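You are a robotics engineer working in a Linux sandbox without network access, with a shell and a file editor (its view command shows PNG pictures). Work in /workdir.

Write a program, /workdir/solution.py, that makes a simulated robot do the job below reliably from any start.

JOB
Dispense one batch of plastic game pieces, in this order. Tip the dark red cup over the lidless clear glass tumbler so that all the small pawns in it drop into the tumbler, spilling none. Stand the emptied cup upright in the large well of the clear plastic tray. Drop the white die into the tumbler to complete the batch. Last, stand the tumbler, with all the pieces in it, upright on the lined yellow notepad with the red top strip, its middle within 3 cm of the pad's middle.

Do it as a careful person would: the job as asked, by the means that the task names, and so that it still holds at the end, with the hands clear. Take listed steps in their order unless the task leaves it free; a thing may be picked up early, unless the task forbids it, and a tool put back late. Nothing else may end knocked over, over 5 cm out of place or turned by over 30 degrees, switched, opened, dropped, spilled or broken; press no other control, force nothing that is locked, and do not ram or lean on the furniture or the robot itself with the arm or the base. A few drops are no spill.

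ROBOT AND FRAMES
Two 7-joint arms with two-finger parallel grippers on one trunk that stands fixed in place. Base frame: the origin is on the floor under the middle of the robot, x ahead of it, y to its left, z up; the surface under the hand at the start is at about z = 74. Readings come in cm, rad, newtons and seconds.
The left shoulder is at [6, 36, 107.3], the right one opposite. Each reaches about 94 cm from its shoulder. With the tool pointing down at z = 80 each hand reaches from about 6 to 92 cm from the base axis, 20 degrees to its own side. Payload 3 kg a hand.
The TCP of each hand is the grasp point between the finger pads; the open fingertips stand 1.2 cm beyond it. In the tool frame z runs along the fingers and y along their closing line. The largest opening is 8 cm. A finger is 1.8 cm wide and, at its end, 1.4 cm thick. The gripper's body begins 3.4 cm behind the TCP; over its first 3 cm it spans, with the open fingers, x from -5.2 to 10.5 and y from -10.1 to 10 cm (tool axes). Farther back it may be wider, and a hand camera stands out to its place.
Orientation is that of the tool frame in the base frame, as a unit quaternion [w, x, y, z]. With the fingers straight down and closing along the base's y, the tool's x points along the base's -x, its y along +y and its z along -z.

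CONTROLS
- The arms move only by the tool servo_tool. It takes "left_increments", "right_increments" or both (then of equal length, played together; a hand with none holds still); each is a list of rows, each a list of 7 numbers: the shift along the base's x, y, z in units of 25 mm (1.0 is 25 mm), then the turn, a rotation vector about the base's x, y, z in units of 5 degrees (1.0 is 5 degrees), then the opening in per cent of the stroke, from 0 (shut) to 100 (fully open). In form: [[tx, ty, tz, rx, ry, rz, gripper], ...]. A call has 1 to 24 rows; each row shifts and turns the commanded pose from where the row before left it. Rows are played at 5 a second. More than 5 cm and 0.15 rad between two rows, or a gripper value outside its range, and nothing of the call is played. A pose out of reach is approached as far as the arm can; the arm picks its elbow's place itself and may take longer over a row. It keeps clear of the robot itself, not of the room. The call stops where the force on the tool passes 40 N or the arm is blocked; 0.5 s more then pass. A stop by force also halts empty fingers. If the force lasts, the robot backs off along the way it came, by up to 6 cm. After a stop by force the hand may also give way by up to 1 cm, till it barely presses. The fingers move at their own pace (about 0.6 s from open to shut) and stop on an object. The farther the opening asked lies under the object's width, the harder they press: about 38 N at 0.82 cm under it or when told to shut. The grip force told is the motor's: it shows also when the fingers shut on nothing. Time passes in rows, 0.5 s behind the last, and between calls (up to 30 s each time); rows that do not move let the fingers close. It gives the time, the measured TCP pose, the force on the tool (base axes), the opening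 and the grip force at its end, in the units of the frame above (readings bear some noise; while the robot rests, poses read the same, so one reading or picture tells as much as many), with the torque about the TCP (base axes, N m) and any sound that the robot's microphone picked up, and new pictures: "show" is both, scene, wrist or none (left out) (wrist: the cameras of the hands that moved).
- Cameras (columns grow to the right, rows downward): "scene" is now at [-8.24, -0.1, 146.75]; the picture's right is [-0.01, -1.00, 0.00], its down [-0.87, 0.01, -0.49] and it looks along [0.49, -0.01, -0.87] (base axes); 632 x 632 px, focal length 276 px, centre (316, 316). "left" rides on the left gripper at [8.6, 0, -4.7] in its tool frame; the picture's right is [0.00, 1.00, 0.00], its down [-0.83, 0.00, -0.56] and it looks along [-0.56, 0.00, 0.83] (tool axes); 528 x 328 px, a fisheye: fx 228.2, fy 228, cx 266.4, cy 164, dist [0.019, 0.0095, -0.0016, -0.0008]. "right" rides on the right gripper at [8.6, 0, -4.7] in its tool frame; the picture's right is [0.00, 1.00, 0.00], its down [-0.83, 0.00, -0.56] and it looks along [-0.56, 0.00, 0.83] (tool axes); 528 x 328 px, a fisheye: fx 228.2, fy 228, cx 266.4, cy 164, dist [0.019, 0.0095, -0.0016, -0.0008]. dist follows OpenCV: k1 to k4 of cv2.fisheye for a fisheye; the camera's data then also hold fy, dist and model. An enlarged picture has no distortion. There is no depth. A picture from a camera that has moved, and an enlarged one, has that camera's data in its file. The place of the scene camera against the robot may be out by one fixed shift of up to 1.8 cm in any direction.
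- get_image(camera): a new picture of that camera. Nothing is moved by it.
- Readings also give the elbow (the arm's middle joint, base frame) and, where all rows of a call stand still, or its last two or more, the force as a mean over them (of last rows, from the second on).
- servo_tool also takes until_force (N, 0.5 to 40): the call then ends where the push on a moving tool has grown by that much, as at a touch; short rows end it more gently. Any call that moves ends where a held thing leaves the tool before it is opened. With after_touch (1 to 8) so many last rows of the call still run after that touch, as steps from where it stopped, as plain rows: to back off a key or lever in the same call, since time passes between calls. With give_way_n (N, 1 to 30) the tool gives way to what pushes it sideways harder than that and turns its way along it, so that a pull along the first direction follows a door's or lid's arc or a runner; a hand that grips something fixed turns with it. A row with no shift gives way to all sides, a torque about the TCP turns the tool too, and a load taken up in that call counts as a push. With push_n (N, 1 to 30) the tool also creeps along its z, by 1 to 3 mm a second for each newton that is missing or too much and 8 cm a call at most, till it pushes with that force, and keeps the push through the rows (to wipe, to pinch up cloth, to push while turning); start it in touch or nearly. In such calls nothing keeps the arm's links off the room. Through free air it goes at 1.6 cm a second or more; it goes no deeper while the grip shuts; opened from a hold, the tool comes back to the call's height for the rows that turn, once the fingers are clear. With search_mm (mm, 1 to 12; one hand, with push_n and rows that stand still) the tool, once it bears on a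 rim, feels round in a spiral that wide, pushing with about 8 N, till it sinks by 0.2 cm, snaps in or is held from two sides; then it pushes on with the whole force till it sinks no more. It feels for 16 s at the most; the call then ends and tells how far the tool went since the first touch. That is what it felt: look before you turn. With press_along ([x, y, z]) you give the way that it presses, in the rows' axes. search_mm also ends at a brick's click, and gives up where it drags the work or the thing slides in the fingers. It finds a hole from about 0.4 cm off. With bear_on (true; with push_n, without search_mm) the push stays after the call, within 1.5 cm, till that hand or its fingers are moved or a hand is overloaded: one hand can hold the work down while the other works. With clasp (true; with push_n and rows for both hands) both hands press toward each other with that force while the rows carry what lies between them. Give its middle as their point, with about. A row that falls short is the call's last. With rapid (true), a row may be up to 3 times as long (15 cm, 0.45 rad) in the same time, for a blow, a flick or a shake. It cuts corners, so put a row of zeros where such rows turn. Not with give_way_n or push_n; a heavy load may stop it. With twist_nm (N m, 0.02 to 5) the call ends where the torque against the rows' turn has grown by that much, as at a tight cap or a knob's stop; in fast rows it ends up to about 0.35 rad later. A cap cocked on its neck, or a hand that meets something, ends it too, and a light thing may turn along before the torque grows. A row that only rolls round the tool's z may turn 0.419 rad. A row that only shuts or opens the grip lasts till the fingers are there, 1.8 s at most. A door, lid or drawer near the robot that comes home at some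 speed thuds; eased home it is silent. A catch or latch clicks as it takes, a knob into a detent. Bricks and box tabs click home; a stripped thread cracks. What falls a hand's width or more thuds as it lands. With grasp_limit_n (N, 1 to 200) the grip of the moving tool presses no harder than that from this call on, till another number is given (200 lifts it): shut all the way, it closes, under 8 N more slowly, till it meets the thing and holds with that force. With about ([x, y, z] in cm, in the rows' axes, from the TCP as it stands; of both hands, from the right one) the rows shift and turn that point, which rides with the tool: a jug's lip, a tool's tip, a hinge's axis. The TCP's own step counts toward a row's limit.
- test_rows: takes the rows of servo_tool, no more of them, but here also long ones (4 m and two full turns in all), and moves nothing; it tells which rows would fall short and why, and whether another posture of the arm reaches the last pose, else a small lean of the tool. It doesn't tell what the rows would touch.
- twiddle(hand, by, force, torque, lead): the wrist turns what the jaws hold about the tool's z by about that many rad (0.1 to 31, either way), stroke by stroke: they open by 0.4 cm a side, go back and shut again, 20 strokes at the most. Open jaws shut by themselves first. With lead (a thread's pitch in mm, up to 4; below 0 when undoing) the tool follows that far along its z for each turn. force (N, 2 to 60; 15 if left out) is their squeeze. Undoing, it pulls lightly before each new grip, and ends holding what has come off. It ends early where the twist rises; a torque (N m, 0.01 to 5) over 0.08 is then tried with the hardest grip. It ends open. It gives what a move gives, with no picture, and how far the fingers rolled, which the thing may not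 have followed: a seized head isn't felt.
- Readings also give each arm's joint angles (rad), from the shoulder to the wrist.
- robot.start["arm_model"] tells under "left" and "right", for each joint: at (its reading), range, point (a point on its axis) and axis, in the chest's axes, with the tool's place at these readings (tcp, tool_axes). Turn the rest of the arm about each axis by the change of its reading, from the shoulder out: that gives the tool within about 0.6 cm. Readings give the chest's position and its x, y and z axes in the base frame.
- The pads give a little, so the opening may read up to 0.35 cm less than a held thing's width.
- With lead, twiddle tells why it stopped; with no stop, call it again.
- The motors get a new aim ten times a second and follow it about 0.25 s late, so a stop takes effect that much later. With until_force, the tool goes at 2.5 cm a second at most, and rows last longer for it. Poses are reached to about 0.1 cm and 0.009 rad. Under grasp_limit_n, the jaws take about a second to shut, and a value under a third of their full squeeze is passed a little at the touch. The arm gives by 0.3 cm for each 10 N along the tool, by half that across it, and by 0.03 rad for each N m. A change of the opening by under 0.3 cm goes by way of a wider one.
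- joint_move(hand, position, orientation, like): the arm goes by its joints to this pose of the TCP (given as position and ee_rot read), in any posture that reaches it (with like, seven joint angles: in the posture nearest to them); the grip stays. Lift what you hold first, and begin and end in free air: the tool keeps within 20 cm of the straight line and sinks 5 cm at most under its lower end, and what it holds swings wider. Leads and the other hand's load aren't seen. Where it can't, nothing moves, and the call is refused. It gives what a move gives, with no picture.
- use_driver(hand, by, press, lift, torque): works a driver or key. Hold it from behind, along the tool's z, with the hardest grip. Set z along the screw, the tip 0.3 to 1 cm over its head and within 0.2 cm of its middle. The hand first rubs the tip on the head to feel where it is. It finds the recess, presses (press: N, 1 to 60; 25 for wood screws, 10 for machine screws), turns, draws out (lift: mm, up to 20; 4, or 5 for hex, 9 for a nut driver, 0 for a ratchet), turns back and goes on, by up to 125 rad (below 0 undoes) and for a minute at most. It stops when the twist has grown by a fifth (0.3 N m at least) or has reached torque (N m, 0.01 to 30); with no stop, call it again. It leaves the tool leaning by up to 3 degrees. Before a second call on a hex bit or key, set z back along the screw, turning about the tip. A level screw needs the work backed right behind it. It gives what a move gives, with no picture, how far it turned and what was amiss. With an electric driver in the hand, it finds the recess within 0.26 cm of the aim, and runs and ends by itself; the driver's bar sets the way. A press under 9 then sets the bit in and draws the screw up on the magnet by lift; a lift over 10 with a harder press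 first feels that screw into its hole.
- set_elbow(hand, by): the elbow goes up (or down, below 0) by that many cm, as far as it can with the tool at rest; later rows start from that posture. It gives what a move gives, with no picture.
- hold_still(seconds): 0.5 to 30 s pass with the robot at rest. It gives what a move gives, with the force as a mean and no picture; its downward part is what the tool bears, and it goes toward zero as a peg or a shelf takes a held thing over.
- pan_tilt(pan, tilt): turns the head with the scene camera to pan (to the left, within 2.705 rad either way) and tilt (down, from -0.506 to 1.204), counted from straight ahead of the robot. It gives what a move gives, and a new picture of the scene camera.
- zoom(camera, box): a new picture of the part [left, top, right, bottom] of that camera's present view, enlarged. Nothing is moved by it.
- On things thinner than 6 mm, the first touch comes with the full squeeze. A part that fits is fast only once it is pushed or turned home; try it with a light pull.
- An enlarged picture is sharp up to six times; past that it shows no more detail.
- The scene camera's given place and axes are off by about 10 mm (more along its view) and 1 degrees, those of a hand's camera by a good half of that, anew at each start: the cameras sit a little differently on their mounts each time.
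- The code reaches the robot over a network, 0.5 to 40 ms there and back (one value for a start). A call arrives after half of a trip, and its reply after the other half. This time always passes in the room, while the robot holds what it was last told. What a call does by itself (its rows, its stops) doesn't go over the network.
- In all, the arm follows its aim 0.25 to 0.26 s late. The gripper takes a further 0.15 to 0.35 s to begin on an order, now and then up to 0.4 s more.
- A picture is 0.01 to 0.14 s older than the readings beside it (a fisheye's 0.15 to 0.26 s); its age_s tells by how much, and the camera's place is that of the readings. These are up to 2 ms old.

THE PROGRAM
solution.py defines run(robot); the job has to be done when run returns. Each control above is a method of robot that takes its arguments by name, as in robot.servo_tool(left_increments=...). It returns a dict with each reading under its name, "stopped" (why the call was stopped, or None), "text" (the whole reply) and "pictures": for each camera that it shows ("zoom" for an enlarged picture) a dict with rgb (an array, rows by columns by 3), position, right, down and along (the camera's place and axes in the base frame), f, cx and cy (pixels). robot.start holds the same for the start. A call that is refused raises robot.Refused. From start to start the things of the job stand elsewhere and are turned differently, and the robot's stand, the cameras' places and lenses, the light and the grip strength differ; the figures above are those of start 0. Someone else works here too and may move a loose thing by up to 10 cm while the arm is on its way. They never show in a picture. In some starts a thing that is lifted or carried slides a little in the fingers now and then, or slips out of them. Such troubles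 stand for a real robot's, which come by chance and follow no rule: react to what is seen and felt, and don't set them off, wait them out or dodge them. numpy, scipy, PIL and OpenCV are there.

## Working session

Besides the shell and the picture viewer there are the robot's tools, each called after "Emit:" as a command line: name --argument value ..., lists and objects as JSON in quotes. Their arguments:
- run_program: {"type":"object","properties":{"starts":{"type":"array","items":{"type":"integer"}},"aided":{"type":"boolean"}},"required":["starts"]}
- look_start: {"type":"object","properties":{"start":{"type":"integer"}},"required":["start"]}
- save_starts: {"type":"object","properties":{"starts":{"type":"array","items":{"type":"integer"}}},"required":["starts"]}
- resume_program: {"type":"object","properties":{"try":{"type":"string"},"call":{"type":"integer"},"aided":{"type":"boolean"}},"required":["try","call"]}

Start 0 reads:
time_s: 0.0
left_position: [49.48, 15.48, 115.58]
left_ee_rot: [0.0, 0.0, 1.0, 0.0]
left_force: [-1.2, 0.5, 0.8]
left_moment: [0.0, 0.01, 0.03]
left_width: 8.0
left_grip_force: 0.0
left_joint angles: [0.286, -0.253, 0.141, 2.126, 0.037, 1.267, 0.412]
left_elbow: [5.73, 34.79, 140.11]
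right_position: [52.09, -28.91, 115.05]
right_ee_rot: [0.0, 0.0, 1.0, 0.0]
right_force: [0.0, 0.5, -1.0]
right_moment: [0.01, 0.04, -0.05]
right_width: 8.0
right_grip_force: 0.0
right_joint angles: [0.075, -0.293, 0.07, 2.182, 0.021, 1.253, 0.134]
right_elbow: [4.85, -35.35, 139.85]
chest position: [-0.01, 0.0, 107.3]
chest axes: [[1.0, 0.0, 0.0], [0.0, 1.0, 0.0], [0.0, 0.0, 1.0]]
head pan, tilt: [-0.012, 1.063]
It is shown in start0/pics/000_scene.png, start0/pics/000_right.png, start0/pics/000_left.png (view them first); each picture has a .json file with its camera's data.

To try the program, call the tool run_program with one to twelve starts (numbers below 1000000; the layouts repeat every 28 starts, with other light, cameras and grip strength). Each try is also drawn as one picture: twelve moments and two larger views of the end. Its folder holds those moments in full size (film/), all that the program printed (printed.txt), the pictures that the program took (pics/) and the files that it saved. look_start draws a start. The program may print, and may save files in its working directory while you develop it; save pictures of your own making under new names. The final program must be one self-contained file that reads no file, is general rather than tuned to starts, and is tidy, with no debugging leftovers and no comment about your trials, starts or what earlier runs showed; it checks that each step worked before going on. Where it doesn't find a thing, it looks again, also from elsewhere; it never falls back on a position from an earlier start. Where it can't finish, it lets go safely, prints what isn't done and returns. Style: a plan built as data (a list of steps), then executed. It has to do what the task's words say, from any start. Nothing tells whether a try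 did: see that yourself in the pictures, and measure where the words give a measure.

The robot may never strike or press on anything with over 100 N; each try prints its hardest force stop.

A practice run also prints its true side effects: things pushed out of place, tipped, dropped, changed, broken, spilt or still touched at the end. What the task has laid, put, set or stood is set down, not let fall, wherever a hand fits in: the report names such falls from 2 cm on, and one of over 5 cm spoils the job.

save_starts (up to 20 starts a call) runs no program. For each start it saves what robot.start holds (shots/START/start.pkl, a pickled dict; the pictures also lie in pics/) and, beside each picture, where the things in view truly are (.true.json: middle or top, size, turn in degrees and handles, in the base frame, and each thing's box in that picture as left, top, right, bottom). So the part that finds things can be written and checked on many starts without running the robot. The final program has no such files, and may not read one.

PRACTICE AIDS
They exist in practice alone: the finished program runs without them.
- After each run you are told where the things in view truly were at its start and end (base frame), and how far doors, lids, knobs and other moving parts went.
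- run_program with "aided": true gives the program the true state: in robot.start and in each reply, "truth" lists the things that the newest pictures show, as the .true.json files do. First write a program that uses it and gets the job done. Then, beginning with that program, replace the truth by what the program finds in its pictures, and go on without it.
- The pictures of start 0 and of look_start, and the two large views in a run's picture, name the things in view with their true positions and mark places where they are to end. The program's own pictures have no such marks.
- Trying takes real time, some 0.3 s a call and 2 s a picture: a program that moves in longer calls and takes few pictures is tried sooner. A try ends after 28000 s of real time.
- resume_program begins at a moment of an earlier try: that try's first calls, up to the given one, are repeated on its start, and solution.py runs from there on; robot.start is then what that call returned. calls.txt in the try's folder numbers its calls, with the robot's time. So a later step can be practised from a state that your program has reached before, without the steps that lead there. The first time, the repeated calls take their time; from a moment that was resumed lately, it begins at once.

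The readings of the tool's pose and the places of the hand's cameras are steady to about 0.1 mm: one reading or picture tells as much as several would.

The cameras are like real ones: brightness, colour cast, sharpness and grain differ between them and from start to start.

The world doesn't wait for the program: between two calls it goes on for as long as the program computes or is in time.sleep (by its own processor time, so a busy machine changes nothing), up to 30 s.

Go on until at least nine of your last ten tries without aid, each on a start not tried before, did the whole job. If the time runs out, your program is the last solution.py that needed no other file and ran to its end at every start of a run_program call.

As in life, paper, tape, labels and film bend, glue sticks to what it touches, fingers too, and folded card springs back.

```bash
cd /workdir; ls -laR . | head -50; cat start0/pics/*.json; nproc; free -g; python3 -c "import cv2, numpy, scipy; print(cv2.__version__, numpy.__version__, scipy.__version__)"; pip list 2>/dev/null
```

```text
.:
total 16
drwxr-xr-x  4 agent agent 4096 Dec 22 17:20 .
drwxr-xr-x 22 root  root  4096 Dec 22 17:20 ..
drwxr-xr-x  2 agent agent 4096 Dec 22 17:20 pics
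drwxr-xr-x  3 agent agent 4096 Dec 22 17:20 start0

./pics:
total 8
drwxr-xr-x 2 agent agent 4096 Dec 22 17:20 .
drwxr-xr-x 4 agent agent 4096 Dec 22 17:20 ..

./start0:
total 12
drwxr-xr-x 3 agent agent 4096 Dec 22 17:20 .
drwxr-xr-x 4 agent agent 4096 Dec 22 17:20 ..
drwxr-xr-x 2 agent agent 4096 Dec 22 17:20 pics

./start0/pics:
total 944
drwxr-xr-x 2 agent agent   4096 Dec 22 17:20 .
drwxr-xr-x 3 agent agent   4096 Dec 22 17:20 ..
-rw-r--r-- 1 agent agent    268 Jan  1  1970 000_left.json
-rw-r--r-- 1 agent agent 217625 Jan  1  1970 000_left.png
-rw-r--r-- 1 agent agent    264 Jan  1  1970 000_right.json
-rw-r--r-- 1 agent agent 236602 Jan  1  1970 000_right.png
-rw-r--r-- 1 agent agent    196 Jan  1  1970 000_scene.json
-rw-r--r-- 1 agent agent 484930 Jan  1  1970 000_scene.png
{"position": [40.89, 15.44, 120.36], "right": [-0.0006, 1.0, -0.0003], "down": [0.8264, 0.0007, 0.563], "along": [0.563, 0.0001, -0.8264], "f": 228.2, "cx": 266.4, "cy": 164.0, "fy": 228.0, "dist": [0.019, 0.0095, -0.0016, -0.0008], "model": "fisheye", "age_s": 0.194}{"position": [43.46, -28.9, 119.83], "right": [-0.0001, 1.0, 0.0001], "down": [0.8264, 0.0, 0.5631], "along": [0.5631, 0.0002, -0.8264], "f": 228.2, "cx": 266.4, "cy": 164.0, "fy": 228.0, "dist": [0.019, 0.0095, -0.0016, -0.0008], "model": "fisheye", "age_s": 0.2}{"position": [-8.24, -0.1, 146.75], "right": [-0.0125, -0.9999, 0.0], "down": [-0.8741, 0.0109, -0.4857], "along": [0.4856, -0.0061, -0.8741], "f": 275.6, "cx": 316.0, "cy": 316.0, "age_s": 0.119}2
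               total        used        free      shared  buff/cache   available
Mem:               3           0           3           0           0           3
Swap:              0           0           0
4.12.0 2.3.5 1.16.1
```

View /workdir/start0/pics/000_scene.png

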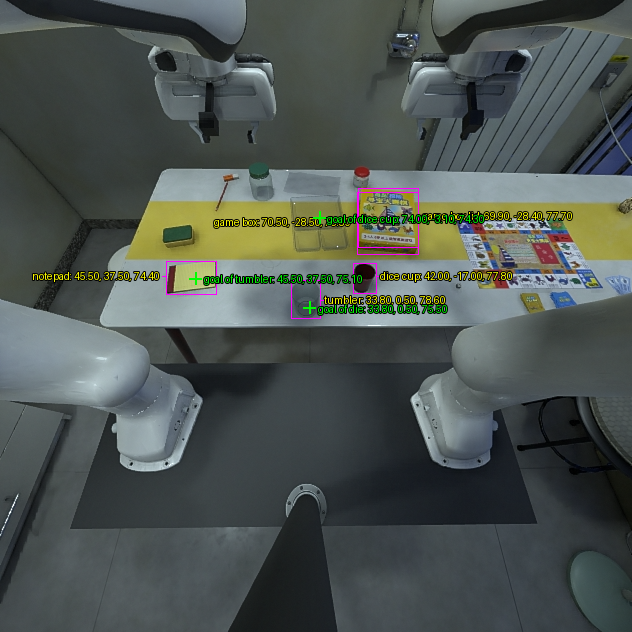

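View /workdir/start0/pics/000_right.png

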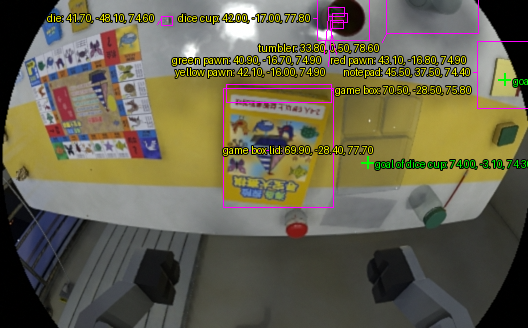

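View /workdir/start0/pics/000_left.png

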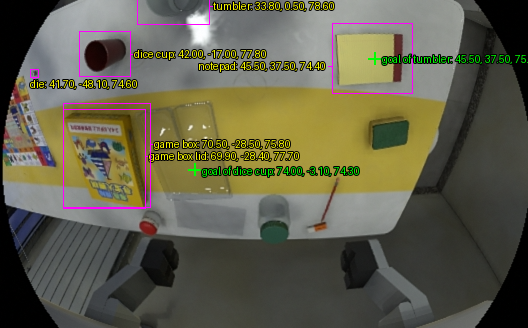

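Emit:
save_starts --starts '[0,1,2,3,4,5,6,7,8,9,10,11,12,13,14,15,16,17,18,19]'

```text
shots/0: start.pkl, pics/000_scene.true.json, pics/000_right.true.json, pics/000_left.true.json
shots/1: start.pkl, pics/000_scene.true.json, pics/000_right.true.json, pics/000_left.true.json
shots/2: start.pkl, pics/000_scene.true.json, pics/000_right.true.json, pics/000_left.true.json
shots/3: start.pkl, pics/000_scene.true.json, pics/000_right.true.json, pics/000_left.true.json
shots/4: start.pkl, pics/000_scene.true.json, pics/000_right.true.json, pics/000_left.true.json
shots/5: start.pkl, pics/000_scene.true.json, pics/000_right.true.json, pics/000_left.true.json
shots/6: start.pkl, pics/000_scene.true.json, pics/000_right.true.json, pics/000_left.true.json
shots/7: start.pkl, pics/000_scene.true.json, pics/000_right.true.json, pics/000_left.true.json
shots/8: start.pkl, pics/000_scene.true.json, pics/000_right.true.json, pics/000_left.true.json
shots/9: start.pkl, pics/000_scene.true.json, pics/000_right.true.json, pics/000_left.true.json
shots/10: start.pkl, pics/000_scene.true.json, pics/000_right.true.json, pics/000_left.true.json
shots/11: start.pkl, pics/000_scene.true.json, pics/000_right.true.json, pics/000_left.true.json
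shots/12: start.pkl, pics/000_scene.true.json, pics/000_right.true.json, pics/000_left.true.json
shots/13: start.pkl, pics/000_scene.true.json, pics/000_right.true.json, pics/000_left.true.json
shots/14: start.pkl, pics/000_scene.true.json, pics/000_right.true.json, pics/000_left.true.json
shots/15: start.pkl, pics/000_scene.true.json, pics/000_right.true.json, pics/000_left.true.json
shots/16: start.pkl, pics/000_scene.true.json, pics/000_right.true.json, pics/000_left.true.json
shots/17: start.pkl, pics/000_scene.true.json, pics/000_right.true.json, pics/000_left.true.json
shots/18: start.pkl, pics/000_scene.true.json, pics/000_right.true.json, pics/000_left.true.json
shots/19: start.pkl, pics/000_scene.true.json, pics/000_right.true.json, pics/000_left.true.json
```

Emit:
save_starts --starts '[20,21,22,23,24,25,26,27,28,29,30,31,32,33,34,35,36,37,38,39]'

```text
shots/20: start.pkl, pics/000_scene.true.json, pics/000_right.true.json, pics/000_left.true.json
shots/21: start.pkl, pics/000_scene.true.json, pics/000_right.true.json, pics/000_left.true.json
shots/22: start.pkl, pics/000_scene.true.json, pics/000_right.true.json, pics/000_left.true.json
shots/23: start.pkl, pics/000_scene.true.json, pics/000_right.true.json, pics/000_left.true.json
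shots/24: start.pkl, pics/000_scene.true.json, pics/000_right.true.json, pics/000_left.true.json
shots/25: start.pkl, pics/000_scene.true.json, pics/000_right.true.json, pics/000_left.true.json
shots/26: start.pkl, pics/000_scene.true.json, pics/000_right.true.json, pics/000_left.true.json
shots/27: start.pkl, pics/000_scene.true.json, pics/000_right.true.json, pics/000_left.true.json
shots/28: start.pkl, pics/000_scene.true.json, pics/000_right.true.json, pics/000_left.true.json
shots/29: start.pkl, pics/000_scene.true.json, pics/000_right.true.json, pics/000_left.true.json
shots/30: start.pkl, pics/000_scene.true.json, pics/000_right.true.json, pics/000_left.true.json
shots/31: start.pkl, pics/000_scene.true.json, pics/000_right.true.json, pics/000_left.true.json
shots/32: start.pkl, pics/000_scene.true.json, pics/000_right.true.json, pics/000_left.true.json
shots/33: start.pkl, pics/000_scene.true.json, pics/000_right.true.json, pics/000_left.true.json
shots/34: start.pkl, pics/000_scene.true.json, pics/000_right.true.json, pics/000_left.true.json
shots/35: start.pkl, pics/000_scene.true.json, pics/000_right.true.json, pics/000_left.true.json
shots/36: start.pkl, pics/000_scene.true.json, pics/000_right.true.json, pics/000_left.true.json
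shots/37: start.pkl, pics/000_scene.true.json, pics/000_right.true.json, pics/000_left.true.json
shots/38: start.pkl, pics/000_scene.true.json, pics/000_right.true.json, pics/000_left.true.json
shots/39: start.pkl, pics/000_scene.true.json, pics/000_right.true.json, pics/000_left.true.json
```

```bash
cd /workdir; ls -la shots/0 shots/0/pics; cat shots/0/pics/000_scene.true.json; echo; cat shots/0/pics/000_right.true.json; echo; python3 -c "
import pickle
d=pickle.load(open('shots/0/start.pkl','rb'))
for k,v in d.items():
    if k=='pictures':
        for c,p in v.items():
            print(c,{a:(b.shape if a=='rgb' else b) for a,b in p.items()})
    else: print(k,':',v)
"
```

```text
shots/0:
total 2204
drwxr-xr-x  3 agent agent    4096 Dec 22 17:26 .
drwxr-xr-x 42 agent agent    4096 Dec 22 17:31 ..
drwxr-xr-x  2 agent agent    4096 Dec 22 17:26 pics
-rw-r--r--  1 agent agent 2242256 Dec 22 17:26 start.pkl

shots/0/pics:
total 960
drwxr-xr-x 2 agent agent   4096 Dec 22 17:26 .
drwxr-xr-x 3 agent agent   4096 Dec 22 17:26 ..
-rw-r--r-- 1 agent agent    268 Jan  1  1970 000_left.json
-rw-r--r-- 1 agent agent 214486 Jan  1  1970 000_left.png
-rw-r--r-- 1 agent agent   1532 Jan  1  1970 000_left.true.json
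-rw-r--r-- 1 agent agent    264 Jan  1  1970 000_right.json
-rw-r--r-- 1 agent agent 231868 Jan  1  1970 000_right.png
-rw-r--r-- 1 agent agent   1616 Jan  1  1970 000_right.true.json
-rw-r--r-- 1 agent agent    196 Jan  1  1970 000_scene.json
-rw-r--r-- 1 agent agent 496483 Jan  1  1970 000_scene.png
-rw-r--r-- 1 agent agent   1515 Jan  1  1970 000_scene.true.json
{"time_s": 0.0, "things": [{"name": "dice cup", "centre": [42.0, -17.0, 77.8], "size": [6.4, 6.2, 7.5], "yaw": -90.0, "tilt": 0, "foot_top_z": [74.0, 81.5], "box": [353, 263, 376, 293]}, {"name": "tumbler", "centre": [33.8, 0.5, 78.6], "size": [8.0, 7.8, 9.2], "yaw": 138.0, "tilt": 0, "foot_top_z": [74.0, 83.2], "box": [291, 280, 320, 318]}, {"name": "green pawn", "centre": [40.9, -16.7, 74.9], "size": [1.3, 1.3, 2.6], "yaw": -18.0, "tilt": 96, "foot_top_z": [73.9, 76.0]}, {"name": "yellow pawn", "centre": [42.1, -16.0, 74.9], "size": [1.3, 1.3, 2.6], "yaw": -95.0, "tilt": 96, "foot_top_z": [74.1, 75.7]}, {"name": "red pawn", "centre": [43.1, -16.8, 74.9], "size": [1.3, 1.3, 2.6], "yaw": 1.0, "tilt": 96, "foot_top_z": [73.9, 76.0]}, {"name": "large tray well", "top": [74.0, -3.1, 74.3], "size": [17.2, 14.8], "yaw": -85.0}, {"name": "die", "centre": [41.7, -48.1, 74.6], "size": [1.3, 1.3, 1.3], "yaw": -2.0, "tilt": 0, "foot_top_z": [74.0, 75.3]}, {"name": "notepad", "centre": [45.5, 37.5, 74.4], "size": [10.5, 14.8, 0.8], "yaw": 9.0, "tilt": 0, "foot_top_z": [74.0, 74.8], "box": [166, 261, 216, 294]}, {"name": "game box lid", "centre": [69.9, -28.4, 77.7], "handles": [[56.7, -26.8, 77.7]], "moves": "turns", "axis": [0.12, 0.99, 0.0], "pivot": [84.4, -30.2, 77.7], "now": -0.0, "shut_open": [0.0, 150.0], "box": [358, 188, 418, 247]}, {"name": "game box", "centre": [70.5, -28.5, 75.8], "size": [20.0, 28.0, 3.6], "yaw":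 -97.0, "tilt": 0, "foot_top_z": [74.0, 77.6], "box": [357, 192, 418, 254]}]}
{"time_s": 0.0, "things": [{"name": "dice cup", "centre": [42.0, -17.0, 77.8], "size": [6.4, 6.2, 7.5], "yaw": -90.0, "tilt": 0, "foot_top_z": [74.0, 81.5], "box": [317, -6, 369, 40]}, {"name": "tumbler", "centre": [33.8, 0.5, 78.6], "size": [8.0, 7.8, 9.2], "yaw": 138.0, "tilt": 0, "foot_top_z": [74.0, 83.2], "box": [386, -51, 478, 33]}, {"name": "green pawn", "centre": [40.9, -16.7, 74.9], "size": [1.3, 1.3, 2.6], "yaw": -18.0, "tilt": 96, "foot_top_z": [73.9, 76.0], "box": [328, 7, 344, 16]}, {"name": "yellow pawn", "centre": [42.1, -16.0, 74.9], "size": [1.3, 1.3, 2.6], "yaw": -95.0, "tilt": 96, "foot_top_z": [74.1, 75.7], "box": [332, 13, 347, 22]}, {"name": "red pawn", "centre": [43.1, -16.8, 74.9], "size": [1.3, 1.3, 2.6], "yaw": 1.0, "tilt": 96, "foot_top_z": [73.9, 76.0], "box": [330, 20, 343, 28]}, {"name": "large tray well", "top": [74.0, -3.1, 74.3], "size": [17.2, 14.8], "yaw": -85.0}, {"name": "die", "centre": [41.7, -48.1, 74.6], "size": [1.3, 1.3, 1.3], "yaw": -2.0, "tilt": 0, "foot_top_z": [74.0, 75.3], "box": [161, 16, 172, 25]}, {"name": "notepad", "centre": [45.5, 37.5, 74.4], "size": [10.5, 14.8, 0.8], "yaw": 9.0, "tilt": 0, "foot_top_z": [74.0, 74.8], "box": [477, 41, 531, 108]}, {"name": "game box lid", "centre": [69.9, -28.4, 77.7], "handles": [[56.7, -26.8, 77.7]], "moves": "turns", "axis": [0.12, 0.99, 0.0], "pivot": [84.4, -30.2, 77.7], "now": -0.0, "shut_open": [0.0, 150.0], "box": [223, 88, 333, 207]}, {"name": "game box", "centre": [70.5, -28.5, 75.8], "size": [20.0, 28.0, 3.6], "yaw": -97.0, "tilt": 0, "foot_top_z": [74.0, 77.6], "box": [226, 84, 331, 102]}]}
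stopped : None
text : time_s: 0.0
left_position: [49.48, 15.48, 115.58]
left_ee_rot: [0.0, 0.0, 1.0, 0.0]
left_force: [-1.2, 0.5, 0.8]
left_moment: [0.0, 0.01, 0.03]
left_width: 8.0
left_grip_force: 0.0
left_joint angles: [0.286, -0.253, 0.141, 2.126, 0.037, 1.267, 0.412]
left_elbow: [5.73, 34.79, 140.11]
right_position: [52.09, -28.91, 115.05]
right_ee_rot: [0.0, 0.0, 1.0, 0.0]
right_force: [0.0, 0.5, -1.0]
right_moment: [0.01, 0.04, -0.05]
right_width: 8.0
right_grip_force: 0.0
right_joint angles: [0.075, -0.293, 0.07, 2.182, 0.021, 1.253, 0.134]
right_elbow: [4.85, -35.35, 139.85]
chest position: [-0.01, 0.0, 107.3]
chest axes: [[1.0, 0.0, 0.0], [0.0, 1.0, 0.0], [0.0, 0.0, 1.0]]
head pan, tilt: [-0.012, 1.063]
time_s : 0.0
left_position : [49.48, 15.48, 115.58]
left_ee_rot : [0.0, 0.0, 1.0, 0.0]
left_force : [-1.2, 0.5, 0.8]
left_moment : [0.0, 0.01, 0.03]
left_width : 8.0
left_grip_force : 0.0
left_joint angles : [0.286, -0.253, 0.141, 2.126, 0.037, 1.267, 0.412]
left_elbow : [5.73, 34.79, 140.11]
right_position : [52.09, -28.91, 115.05]
right_ee_rot : [0.0, 0.0, 1.0, 0.0]
right_force : [0.0, 0.5, -1.0]
right_moment : [0.01, 0.04, -0.05]
right_width : 8.0
right_grip_force : 0.0
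right_joint angles : [0.075, -0.293, 0.07, 2.182, 0.021, 1.253, 0.134]
right_elbow : [4.85, -35.35, 139.85]
chest position : [-0.01, 0.0, 107.3]
chest axes : [[1.0, 0.0, 0.0], [0.0, 1.0, 0.0], [0.0, 0.0, 1.0]]
head pan, tilt : [-0.012, 1.063]
scene {'position': array([-8.2400e+00, -1.0000e-01,  1.4675e+02]), 'right': array([-0.0125, -0.9999,  0.    ]), 'down': array([-0.8741,  0.0109, -0.4857]), 'along': array([ 0.4856, -0.0061, -0.8741]), 'f': 275.6, 'cx': 316.0, 'cy': 316.0, 'age_s': 0.119, 'rgb': (632, 632, 3)}
right {'position': array([ 43.46, -28.9 , 119.83]), 'right': array([-1.e-04,  1.e+00,  1.e-04]), 'down': array([0.8264, 0.    , 0.5631]), 'along': array([ 5.631e-01,  2.000e-04, -8.264e-01]), 'f': 228.2, 'cx': 266.4, 'cy': 164.0, 'fy': 228.0, 'dist': array([ 0.019 ,  0.0095, -0.0016, -0.0008]), 'model': 'fisheye', 'age_s': 0.2, 'rgb': (328, 528, 3)}
left {'position': array([ 40.89,  15.44, 120.36]), 'right': array([-6.e-04,  1.e+00, -3.e-04]), 'down': array([8.264e-01, 7.000e-04, 5.630e-01]), 'along': array([ 5.630e-01,  1.000e-04, -8.264e-01]), 'f': 228.2, 'cx': 266.4, 'cy': 164.0, 'fy': 228.0, 'dist': array([ 0.019 ,  0.0095, -0.0016, -0.0008]), 'model': 'fisheye', 'age_s': 0.194, 'rgb': (328, 528, 3)}
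arm_model : {'left': {'at': [0.28588, -0.25272, 0.14067, 2.12581, 0.03683, 1.26659, 0.4112], 'range': [[-2.86234, 2.86234], [-1.72788, 1.72788], [-2.86234, 2.86234], [0.10472, 3.03687], [-2.86234, 2.86234], [-0.57596, 3.12414], [-3.64774, 2.07694]], 'point': [[6.0, 36.0, 0.0], [6.0, 36.0, 0.0], [-1.58, 38.23, 30.6], [5.68, 34.89, 32.64], [41.4, 18.98, 28.99], [41.4, 18.98, 28.99], [49.47, 15.46, 18.29]], 'axis': [[0.0, 0.0, -1.0], [0.2821, 0.9594, 0.0], [0.24, -0.0706, -0.9682], [0.4095, 0.9116, 0.0351], [-0.8745, 0.3813, 0.2997], [0.3997, 0.9167, 0.0], [0.0001, -0.0001, 1.0]], 'slides': [False, False, False, False, False, False, False], 'tcp': [49.47, 15.47, 8.29], 'tool_axes': [[-1.0, 0.0, 0.0001], [0.0, 1.0, 0.0001], [-0.0001, 0.0001, -1.0]]}, 'right': {'at': [0.07453, -0.29391, 0.06981, 2.18184, 0.02129, 1.2528, 0.13491], 'range': [[-2.86234, 2.86234], [-1.72788, 1.72788], [-2.86234, 2.86234], [0.10472, 3.03687], [-2.86234, 2.86234], [-0.57596, 3.12414], [-3.64774, 2.07694]], 'point': [[6.0, -36.0, 0.0], [6.0, -36.0, 0.0], [-3.13, -36.68, 30.25], [4.69, -35.52, 32.63], [43.36, -30.1, 28.46], [43.36, -30.1, 28.46], [52.08, -28.92, 17.76]], 'axis': [[0.0, 0.0, 1.0], [-0.0745, 0.9972, 0.0], [-0.2888, -0.0216, 0.9571], [-0.1409, 0.9898, -0.0202], [0.9413, 0.1276, -0.3126], [-0.1344, 0.9909, 0.0], [0.0001, 0.0, -1.0]], 'slides': [False, False, False, False, False, False, False], 'tcp': [52.08, -28.92, 7.76], 'tool_axes': [[-1.0, 0.0001, -0.0001], [0.0001, 1.0, 0.0], [0.0001, 0.0, -1.0]]}}
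```

```bash
cd /workdir; cat > summ.py <<'E'
import json,glob,pickle,sys
for s in range(40):
    th={}
    for c in ['scene','left','right']:
        for t in json.load(open(f'shots/{s}/pics/000_{c}.true.json'))['things']:
            th[t['name']]=t
    d=pickle.load(open(f'shots/{s}/start.pkl','rb'))
    def f(n):
        if n not in th: return n+' none'
        t=th[n]; c=t.get('centre',t.get('top'))
        return f"{n[:4]} {c[0]:.0f},{c[1]:.0f},{c[2]:.1f} {'x'.join(str(x) for x in t['size'])} y{t['yaw']:.0f}"
    print(s,'|'.join(f(n) for n in ['dice cup','tumbler','die','notepad','large tray well']), sum('pawn' in n for n in th), [n for n in th if n not in ['dice cup','tumbler','die','notepad','large tray well','game box','game box lid'] and 'pawn' not in n])
E
python3 summ.py
python3 - <<'E'
from PIL import Image
for k in range(0,28,7):
    W=Image.new('RGB',(632*3,260*3))
    for i in range(7):
        im=Image.open(f'/workdir/shots/{k+i}/pics/000_scene.png').crop((0,120,632,380))
        W.paste(im,((i%3)*632,(i//3)*260))
    W.save(f'/tmp/m{k}.png')
E
```

```text
0 dice 42,-17,77.8 6.4x6.2x7.5 y-90|tumb 34,0,78.6 8.0x7.8x9.2 y138|die 42,-48,74.6 1.3x1.3x1.3 y-2|note 46,38,74.4 10.5x14.8x0.8 y9|larg 74,-3,74.3 17.2x14.8 y-85 3 []
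1 dice 42,-17,77.8 6.4x6.2x7.5 y-90|tumb 45,6,78.6 8.0x7.8x9.2 y163|die 39,-43,74.6 1.3x1.3x1.3 y-1|note 43,23,74.4 10.5x14.8x0.8 y157|larg 74,-3,74.3 17.2x14.8 y-85 3 ['jar lid']
2 dice 52,-22,77.8 6.4x6.2x7.5 y-90|tumb 48,-5,78.6 8.0x7.8x9.2 y24|die 60,-39,74.6 1.3x1.3x1.3 y-42|note 42,33,74.4 10.5x14.8x0.8 y-2|larg 84,-8,74.3 17.2x14.8 y-85 2 []
3 dice 47,-17,77.8 6.4x6.2x7.5 y-90|tumb 44,-2,78.6 8.0x7.8x9.2 y166|die 44,-40,74.6 1.3x1.3x1.3 y-133|note 50,35,74.4 10.5x14.8x0.8 y24|larg 79,-3,74.3 17.2x14.8 y-85 3 ['jar lid']
4 dice 47,-17,77.8 6.4x6.2x7.5 y-90|tumb 49,2,78.6 8.0x7.8x9.2 y60|die 47,-36,74.6 1.3x1.3x1.3 y140|note 44,24,74.4 10.5x14.8x0.8 y58|larg 79,-3,74.3 17.2x14.8 y-85 3 []
5 dice 42,-12,77.8 6.4x6.2x7.5 y-90|tumb 40,13,78.6 8.0x7.8x9.2 y-39|die 32,-38,74.6 1.3x1.3x1.3 y-178|note 48,38,74.4 10.5x14.8x0.8 y31|larg 74,2,74.3 17.2x14.8 y-85 3 []
6 dice 47,-12,77.8 6.4x6.2x7.5 y-90|tumb 40,-1,78.6 8.0x7.8x9.2 y-170|die 56,-29,74.6 1.3x1.3x1.3 y-108|note 37,38,74.4 10.5x14.8x0.8 y-174|larg 79,2,74.3 17.2x14.8 y-85 2 []
7 dice 47,-12,77.8 6.4x6.2x7.5 y-90|tumb 40,12,78.6 8.0x7.8x9.2 y-152|die 39,-41,74.6 1.3x1.3x1.3 y-40|note 54,30,74.4 10.5x14.8x0.8 y-177|larg 79,2,74.3 17.2x14.8 y-85 3 []
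8 dice 37,-12,77.8 6.4x6.2x7.5 y-90|tumb 32,4,78.6 8.0x7.8x9.2 y71|die 30,-6,74.6 1.3x1.3x1.3 y-73|note 42,23,74.4 10.5x14.8x0.8 y-67|larg 69,2,74.3 17.2x14.8 y-85 3 ['jar lid']
9 dice 42,-12,77.8 6.4x6.2x7.5 y-90|tumb 33,14,78.6 8.0x7.8x9.2 y13|die 45,-26,74.6 1.3x1.3x1.3 y-99|note 44,32,74.4 10.5x14.8x0.8 y139|larg 74,2,74.3 17.2x14.8 y-85 3 ['sponge']
10 dice 42,-7,77.8 6.4x6.2x7.5 y-90|tumb 32,4,78.6 8.0x7.8x9.2 y81|die 50,-1,74.6 1.3x1.3x1.3 y-98|note 35,26,74.4 10.5x14.8x0.8 y45|larg 74,7,74.3 17.2x14.8 y-85 3 []
11 dice 47,-7,77.8 6.4x6.2x7.5 y-90|tumb 37,-10,78.6 8.0x7.8x9.2 y152|die 45,-20,74.6 1.3x1.3x1.3 y61|note 46,25,74.4 10.5x14.8x0.8 y-72|larg 79,7,74.3 17.2x14.8 y-85 2 ['clear game tray', 'jar lid']
12 dice 37,-12,77.8 6.4x6.2x7.5 y-90|tumb 29,2,78.6 8.0x7.8x9.2 y-72|die 26,-11,74.6 1.3x1.3x1.3 y-141|note 43,22,74.4 10.5x14.8x0.8 y15|larg 69,2,74.3 17.2x14.8 y-85 3 []
13 dice 47,-7,77.8 6.4x6.2x7.5 y-90|tumb 44,11,78.6 8.0x7.8x9.2 y111|die 53,-35,74.6 1.3x1.3x1.3 y-61|note 58,33,74.4 10.5x14.8x0.8 y134|larg 79,7,74.3 17.2x14.8 y-85 2 ['jar lid', 'sponge']
14 dice 42,-17,77.8 6.4x6.2x7.5 y-90|tumb 33,6,78.6 8.0x7.8x9.2 y-73|die 30,-21,74.6 1.3x1.3x1.3 y-138|note 49,22,74.4 10.5x14.8x0.8 y-120|larg 74,-3,74.3 17.2x14.8 y-85 2 []
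15 dice 42,-12,77.8 6.4x6.2x7.5 y-90|tumb 36,-1,78.6 8.0x7.8x9.2 y-168|die 52,-42,74.6 1.3x1.3x1.3 y-153|note 42,26,74.4 10.5x14.8x0.8 y-151|larg 74,2,74.3 17.2x14.8 y-85 3 ['jar lid']
16 dice 47,-12,77.8 6.4x6.2x7.5 y-90|tumb 50,1,78.6 8.0x7.8x9.2 y63|die 39,-0,74.6 1.3x1.3x1.3 y-42|note 43,21,74.4 10.5x14.8x0.8 y-5|larg 79,2,74.3 17.2x14.8 y-85 3 []
17 dice 42,-7,77.8 6.4x6.2x7.5 y-90|tumb 32,-5,78.6 8.0x7.8x9.2 y143|die 32,-14,74.6 1.3x1.3x1.3 y5|note 47,8,74.4 10.5x14.8x0.8 y-7|larg 74,7,74.3 17.2x14.8 y-85 2 []
18 dice 47,-17,77.8 6.4x6.2x7.5 y-90|tumb 53,-4,78.6 8.0x7.8x9.2 y-135|die 47,-45,74.6 1.3x1.3x1.3 y91|note 49,12,74.4 10.5x14.8x0.8 y51|larg 79,-3,74.3 17.2x14.8 y-85 3 []
19 dice 42,-12,77.8 6.4x6.2x7.5 y-90|tumb 45,14,78.6 8.0x7.8x9.2 y-44|die 35,-37,74.6 1.3x1.3x1.3 y-107|note 45,45,74.4 10.5x14.8x0.8 y-65|larg 74,2,74.3 17.2x14.8 y-85 3 ['clear game tray']
20 dice 47,-17,77.8 6.4x6.2x7.5 y-90|tumb 50,0,78.6 8.0x7.8x9.2 y-109|die 54,-34,74.6 1.3x1.3x1.3 y173|note 46,39,74.4 10.5x14.8x0.8 y-179|larg 79,-3,74.3 17.2x14.8 y-85 3 []
21 dice 47,-12,77.8 6.4x6.2x7.5 y-90|tumb 53,0,78.6 8.0x7.8x9.2 y165|die 42,-5,74.6 1.3x1.3x1.3 y109|note 49,29,74.4 10.5x14.8x0.8 y-161|larg 79,2,74.3 17.2x14.8 y-85 3 []
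22 dice 47,-12,77.8 6.4x6.2x7.5 y-90|tumb 49,19,78.6 8.0x7.8x9.2 y74|die 34,-2,74.6 1.3x1.3x1.3 y-157|note 48,35,74.4 10.5x14.8x0.8 y-114|larg 79,2,74.3 17.2x14.8 y-85 3 []
23 dice 37,-17,77.8 6.4x6.2x7.5 y-90|tumb 43,8,78.6 8.0x7.8x9.2 y1|die 26,-15,74.6 1.3x1.3x1.3 y-1|note 30,14,74.4 10.5x14.8x0.8 y-171|larg 69,-3,74.3 17.2x14.8 y-85 3 ['jar lid']
24 dice 37,-12,77.8 6.4x6.2x7.5 y-90|tumb 31,3,78.6 8.0x7.8x9.2 y-32|die 35,-20,74.6 1.3x1.3x1.3 y-70|note 28,31,74.4 10.5x14.8x0.8 y9|larg 69,2,74.3 17.2x14.8 y-85 3 ['jar lid']
25 dice 42,-17,77.8 6.4x6.2x7.5 y-90|tumb 38,3,78.6 8.0x7.8x9.2 y-143|die 31,-48,74.6 1.3x1.3x1.3 y-32|note 45,40,74.4 10.5x14.8x0.8 y-55|larg 74,-3,74.3 17.2x14.8 y-85 3 ['jar lid']
26 dice 47,-17,77.8 6.4x6.2x7.5 y-90|tumb 38,-2,78.6 8.0x7.8x9.2 y-86|die 43,-50,74.6 1.3x1.3x1.3 y95|note 49,22,74.4 10.5x14.8x0.8 y-28|larg 79,-3,74.3 17.2x14.8 y-85 0 []
27 dice 37,-7,77.8 6.4x6.2x7.5 y-90|tumb 41,8,78.6 8.0x7.8x9.2 y-163|die 40,-1,74.6 1.3x1.3x1.3 y-105|note 32,29,74.4 10.5x14.8x0.8 y17|larg 69,7,74.3 17.2x14.8 y-85 3 ['clear game tray']
28 dice 42,-17,77.8 6.4x6.2x7.5 y-90|tumb 34,0,78.6 8.0x7.8x9.2 y138|die 42,-48,74.6 1.3x1.3x1.3 y-2|note 46,38,74.4 10.5x14.8x0.8 y9|larg 74,-3,74.3 17.2x14.8 y-85 3 []
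29 dice 42,-17,77.8 6.4x6.2x7.5 y-90|tumb 45,6,78.6 8.0x7.8x9.2 y163|die 39,-43,74.6 1.3x1.3x1.3 y-1|note 43,23,74.4 10.5x14.8x0.8 y157|larg 74,-3,74.3 17.2x14.8 y-85 3 []
30 dice 52,-22,77.8 6.4x6.2x7.5 y-90|tumb 48,-5,78.6 8.0x7.8x9.2 y24|die 60,-39,74.6 1.3x1.3x1.3 y-42|note 42,33,74.4 10.5x14.8x0.8 y-2|larg 84,-8,74.3 17.2x14.8 y-85 1 []
31 dice 47,-17,77.8 6.4x6.2x7.5 y-90|tumb 44,-2,78.6 8.0x7.8x9.2 y166|die 44,-40,74.6 1.3x1.3x1.3 y-133|note 50,35,74.4 10.5x14.8x0.8 y24|larg 79,-3,74.3 17.2x14.8 y-85 2 []
32 dice 47,-17,77.8 6.4x6.2x7.5 y-90|tumb 49,2,78.6 8.0x7.8x9.2 y60|die 47,-36,74.6 1.3x1.3x1.3 y140|note 44,24,74.4 10.5x14.8x0.8 y58|larg 79,-3,74.3 17.2x14.8 y-85 3 []
33 dice 42,-12,77.8 6.4x6.2x7.5 y-90|tumb 40,13,78.6 8.0x7.8x9.2 y-39|die 32,-38,74.6 1.3x1.3x1.3 y-178|note 48,38,74.4 10.5x14.8x0.8 y31|larg 74,2,74.3 17.2x14.8 y-85 3 ['jar lid']
34 dice 47,-12,77.8 6.4x6.2x7.5 y-90|tumb 40,-1,78.6 8.0x7.8x9.2 y-170|die 56,-29,74.6 1.3x1.3x1.3 y-108|note 37,38,74.4 10.5x14.8x0.8 y-174|larg 79,2,74.3 17.2x14.8 y-85 2 ['jar lid']
35 dice 47,-12,77.8 6.4x6.2x7.5 y-90|tumb 40,12,78.6 8.0x7.8x9.2 y-152|die 39,-41,74.6 1.3x1.3x1.3 y-40|note 54,30,74.4 10.5x14.8x0.8 y-177|larg 79,2,74.3 17.2x14.8 y-85 3 ['jar lid']
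36 dice 37,-12,77.8 6.4x6.2x7.5 y-90|tumb 32,4,78.6 8.0x7.8x9.2 y71|die 30,-6,74.6 1.3x1.3x1.3 y-73|note 42,23,74.4 10.5x14.8x0.8 y-67|larg 69,2,74.3 17.2x14.8 y-85 3 ['jar lid']
37 dice 42,-12,77.8 6.4x6.2x7.5 y-90|tumb 33,14,78.6 8.0x7.8x9.2 y13|die 45,-26,74.6 1.3x1.3x1.3 y-99|note 44,32,74.4 10.5x14.8x0.8 y139|larg 74,2,74.3 17.2x14.8 y-85 3 ['jar lid', 'token jar', 'sponge', 'clear game tray']
38 dice 42,-7,77.8 6.4x6.2x7.5 y-90|tumb 32,4,78.6 8.0x7.8x9.2 y81|die 50,-1,74.6 1.3x1.3x1.3 y-98|note 35,26,74.4 10.5x14.8x0.8 y45|larg 74,7,74.3 17.2x14.8 y-85 3 []
39 dice 47,-7,77.8 6.4x6.2x7.5 y-90|tumb 37,-10,78.6 8.0x7.8x9.2 y152|die 45,-20,74.6 1.3x1.3x1.3 y61|note 46,25,74.4 10.5x14.8x0.8 y-72|larg 79,7,74.3 17.2x14.8 y-85 2 ['clear game tray', 'jar lid']
```

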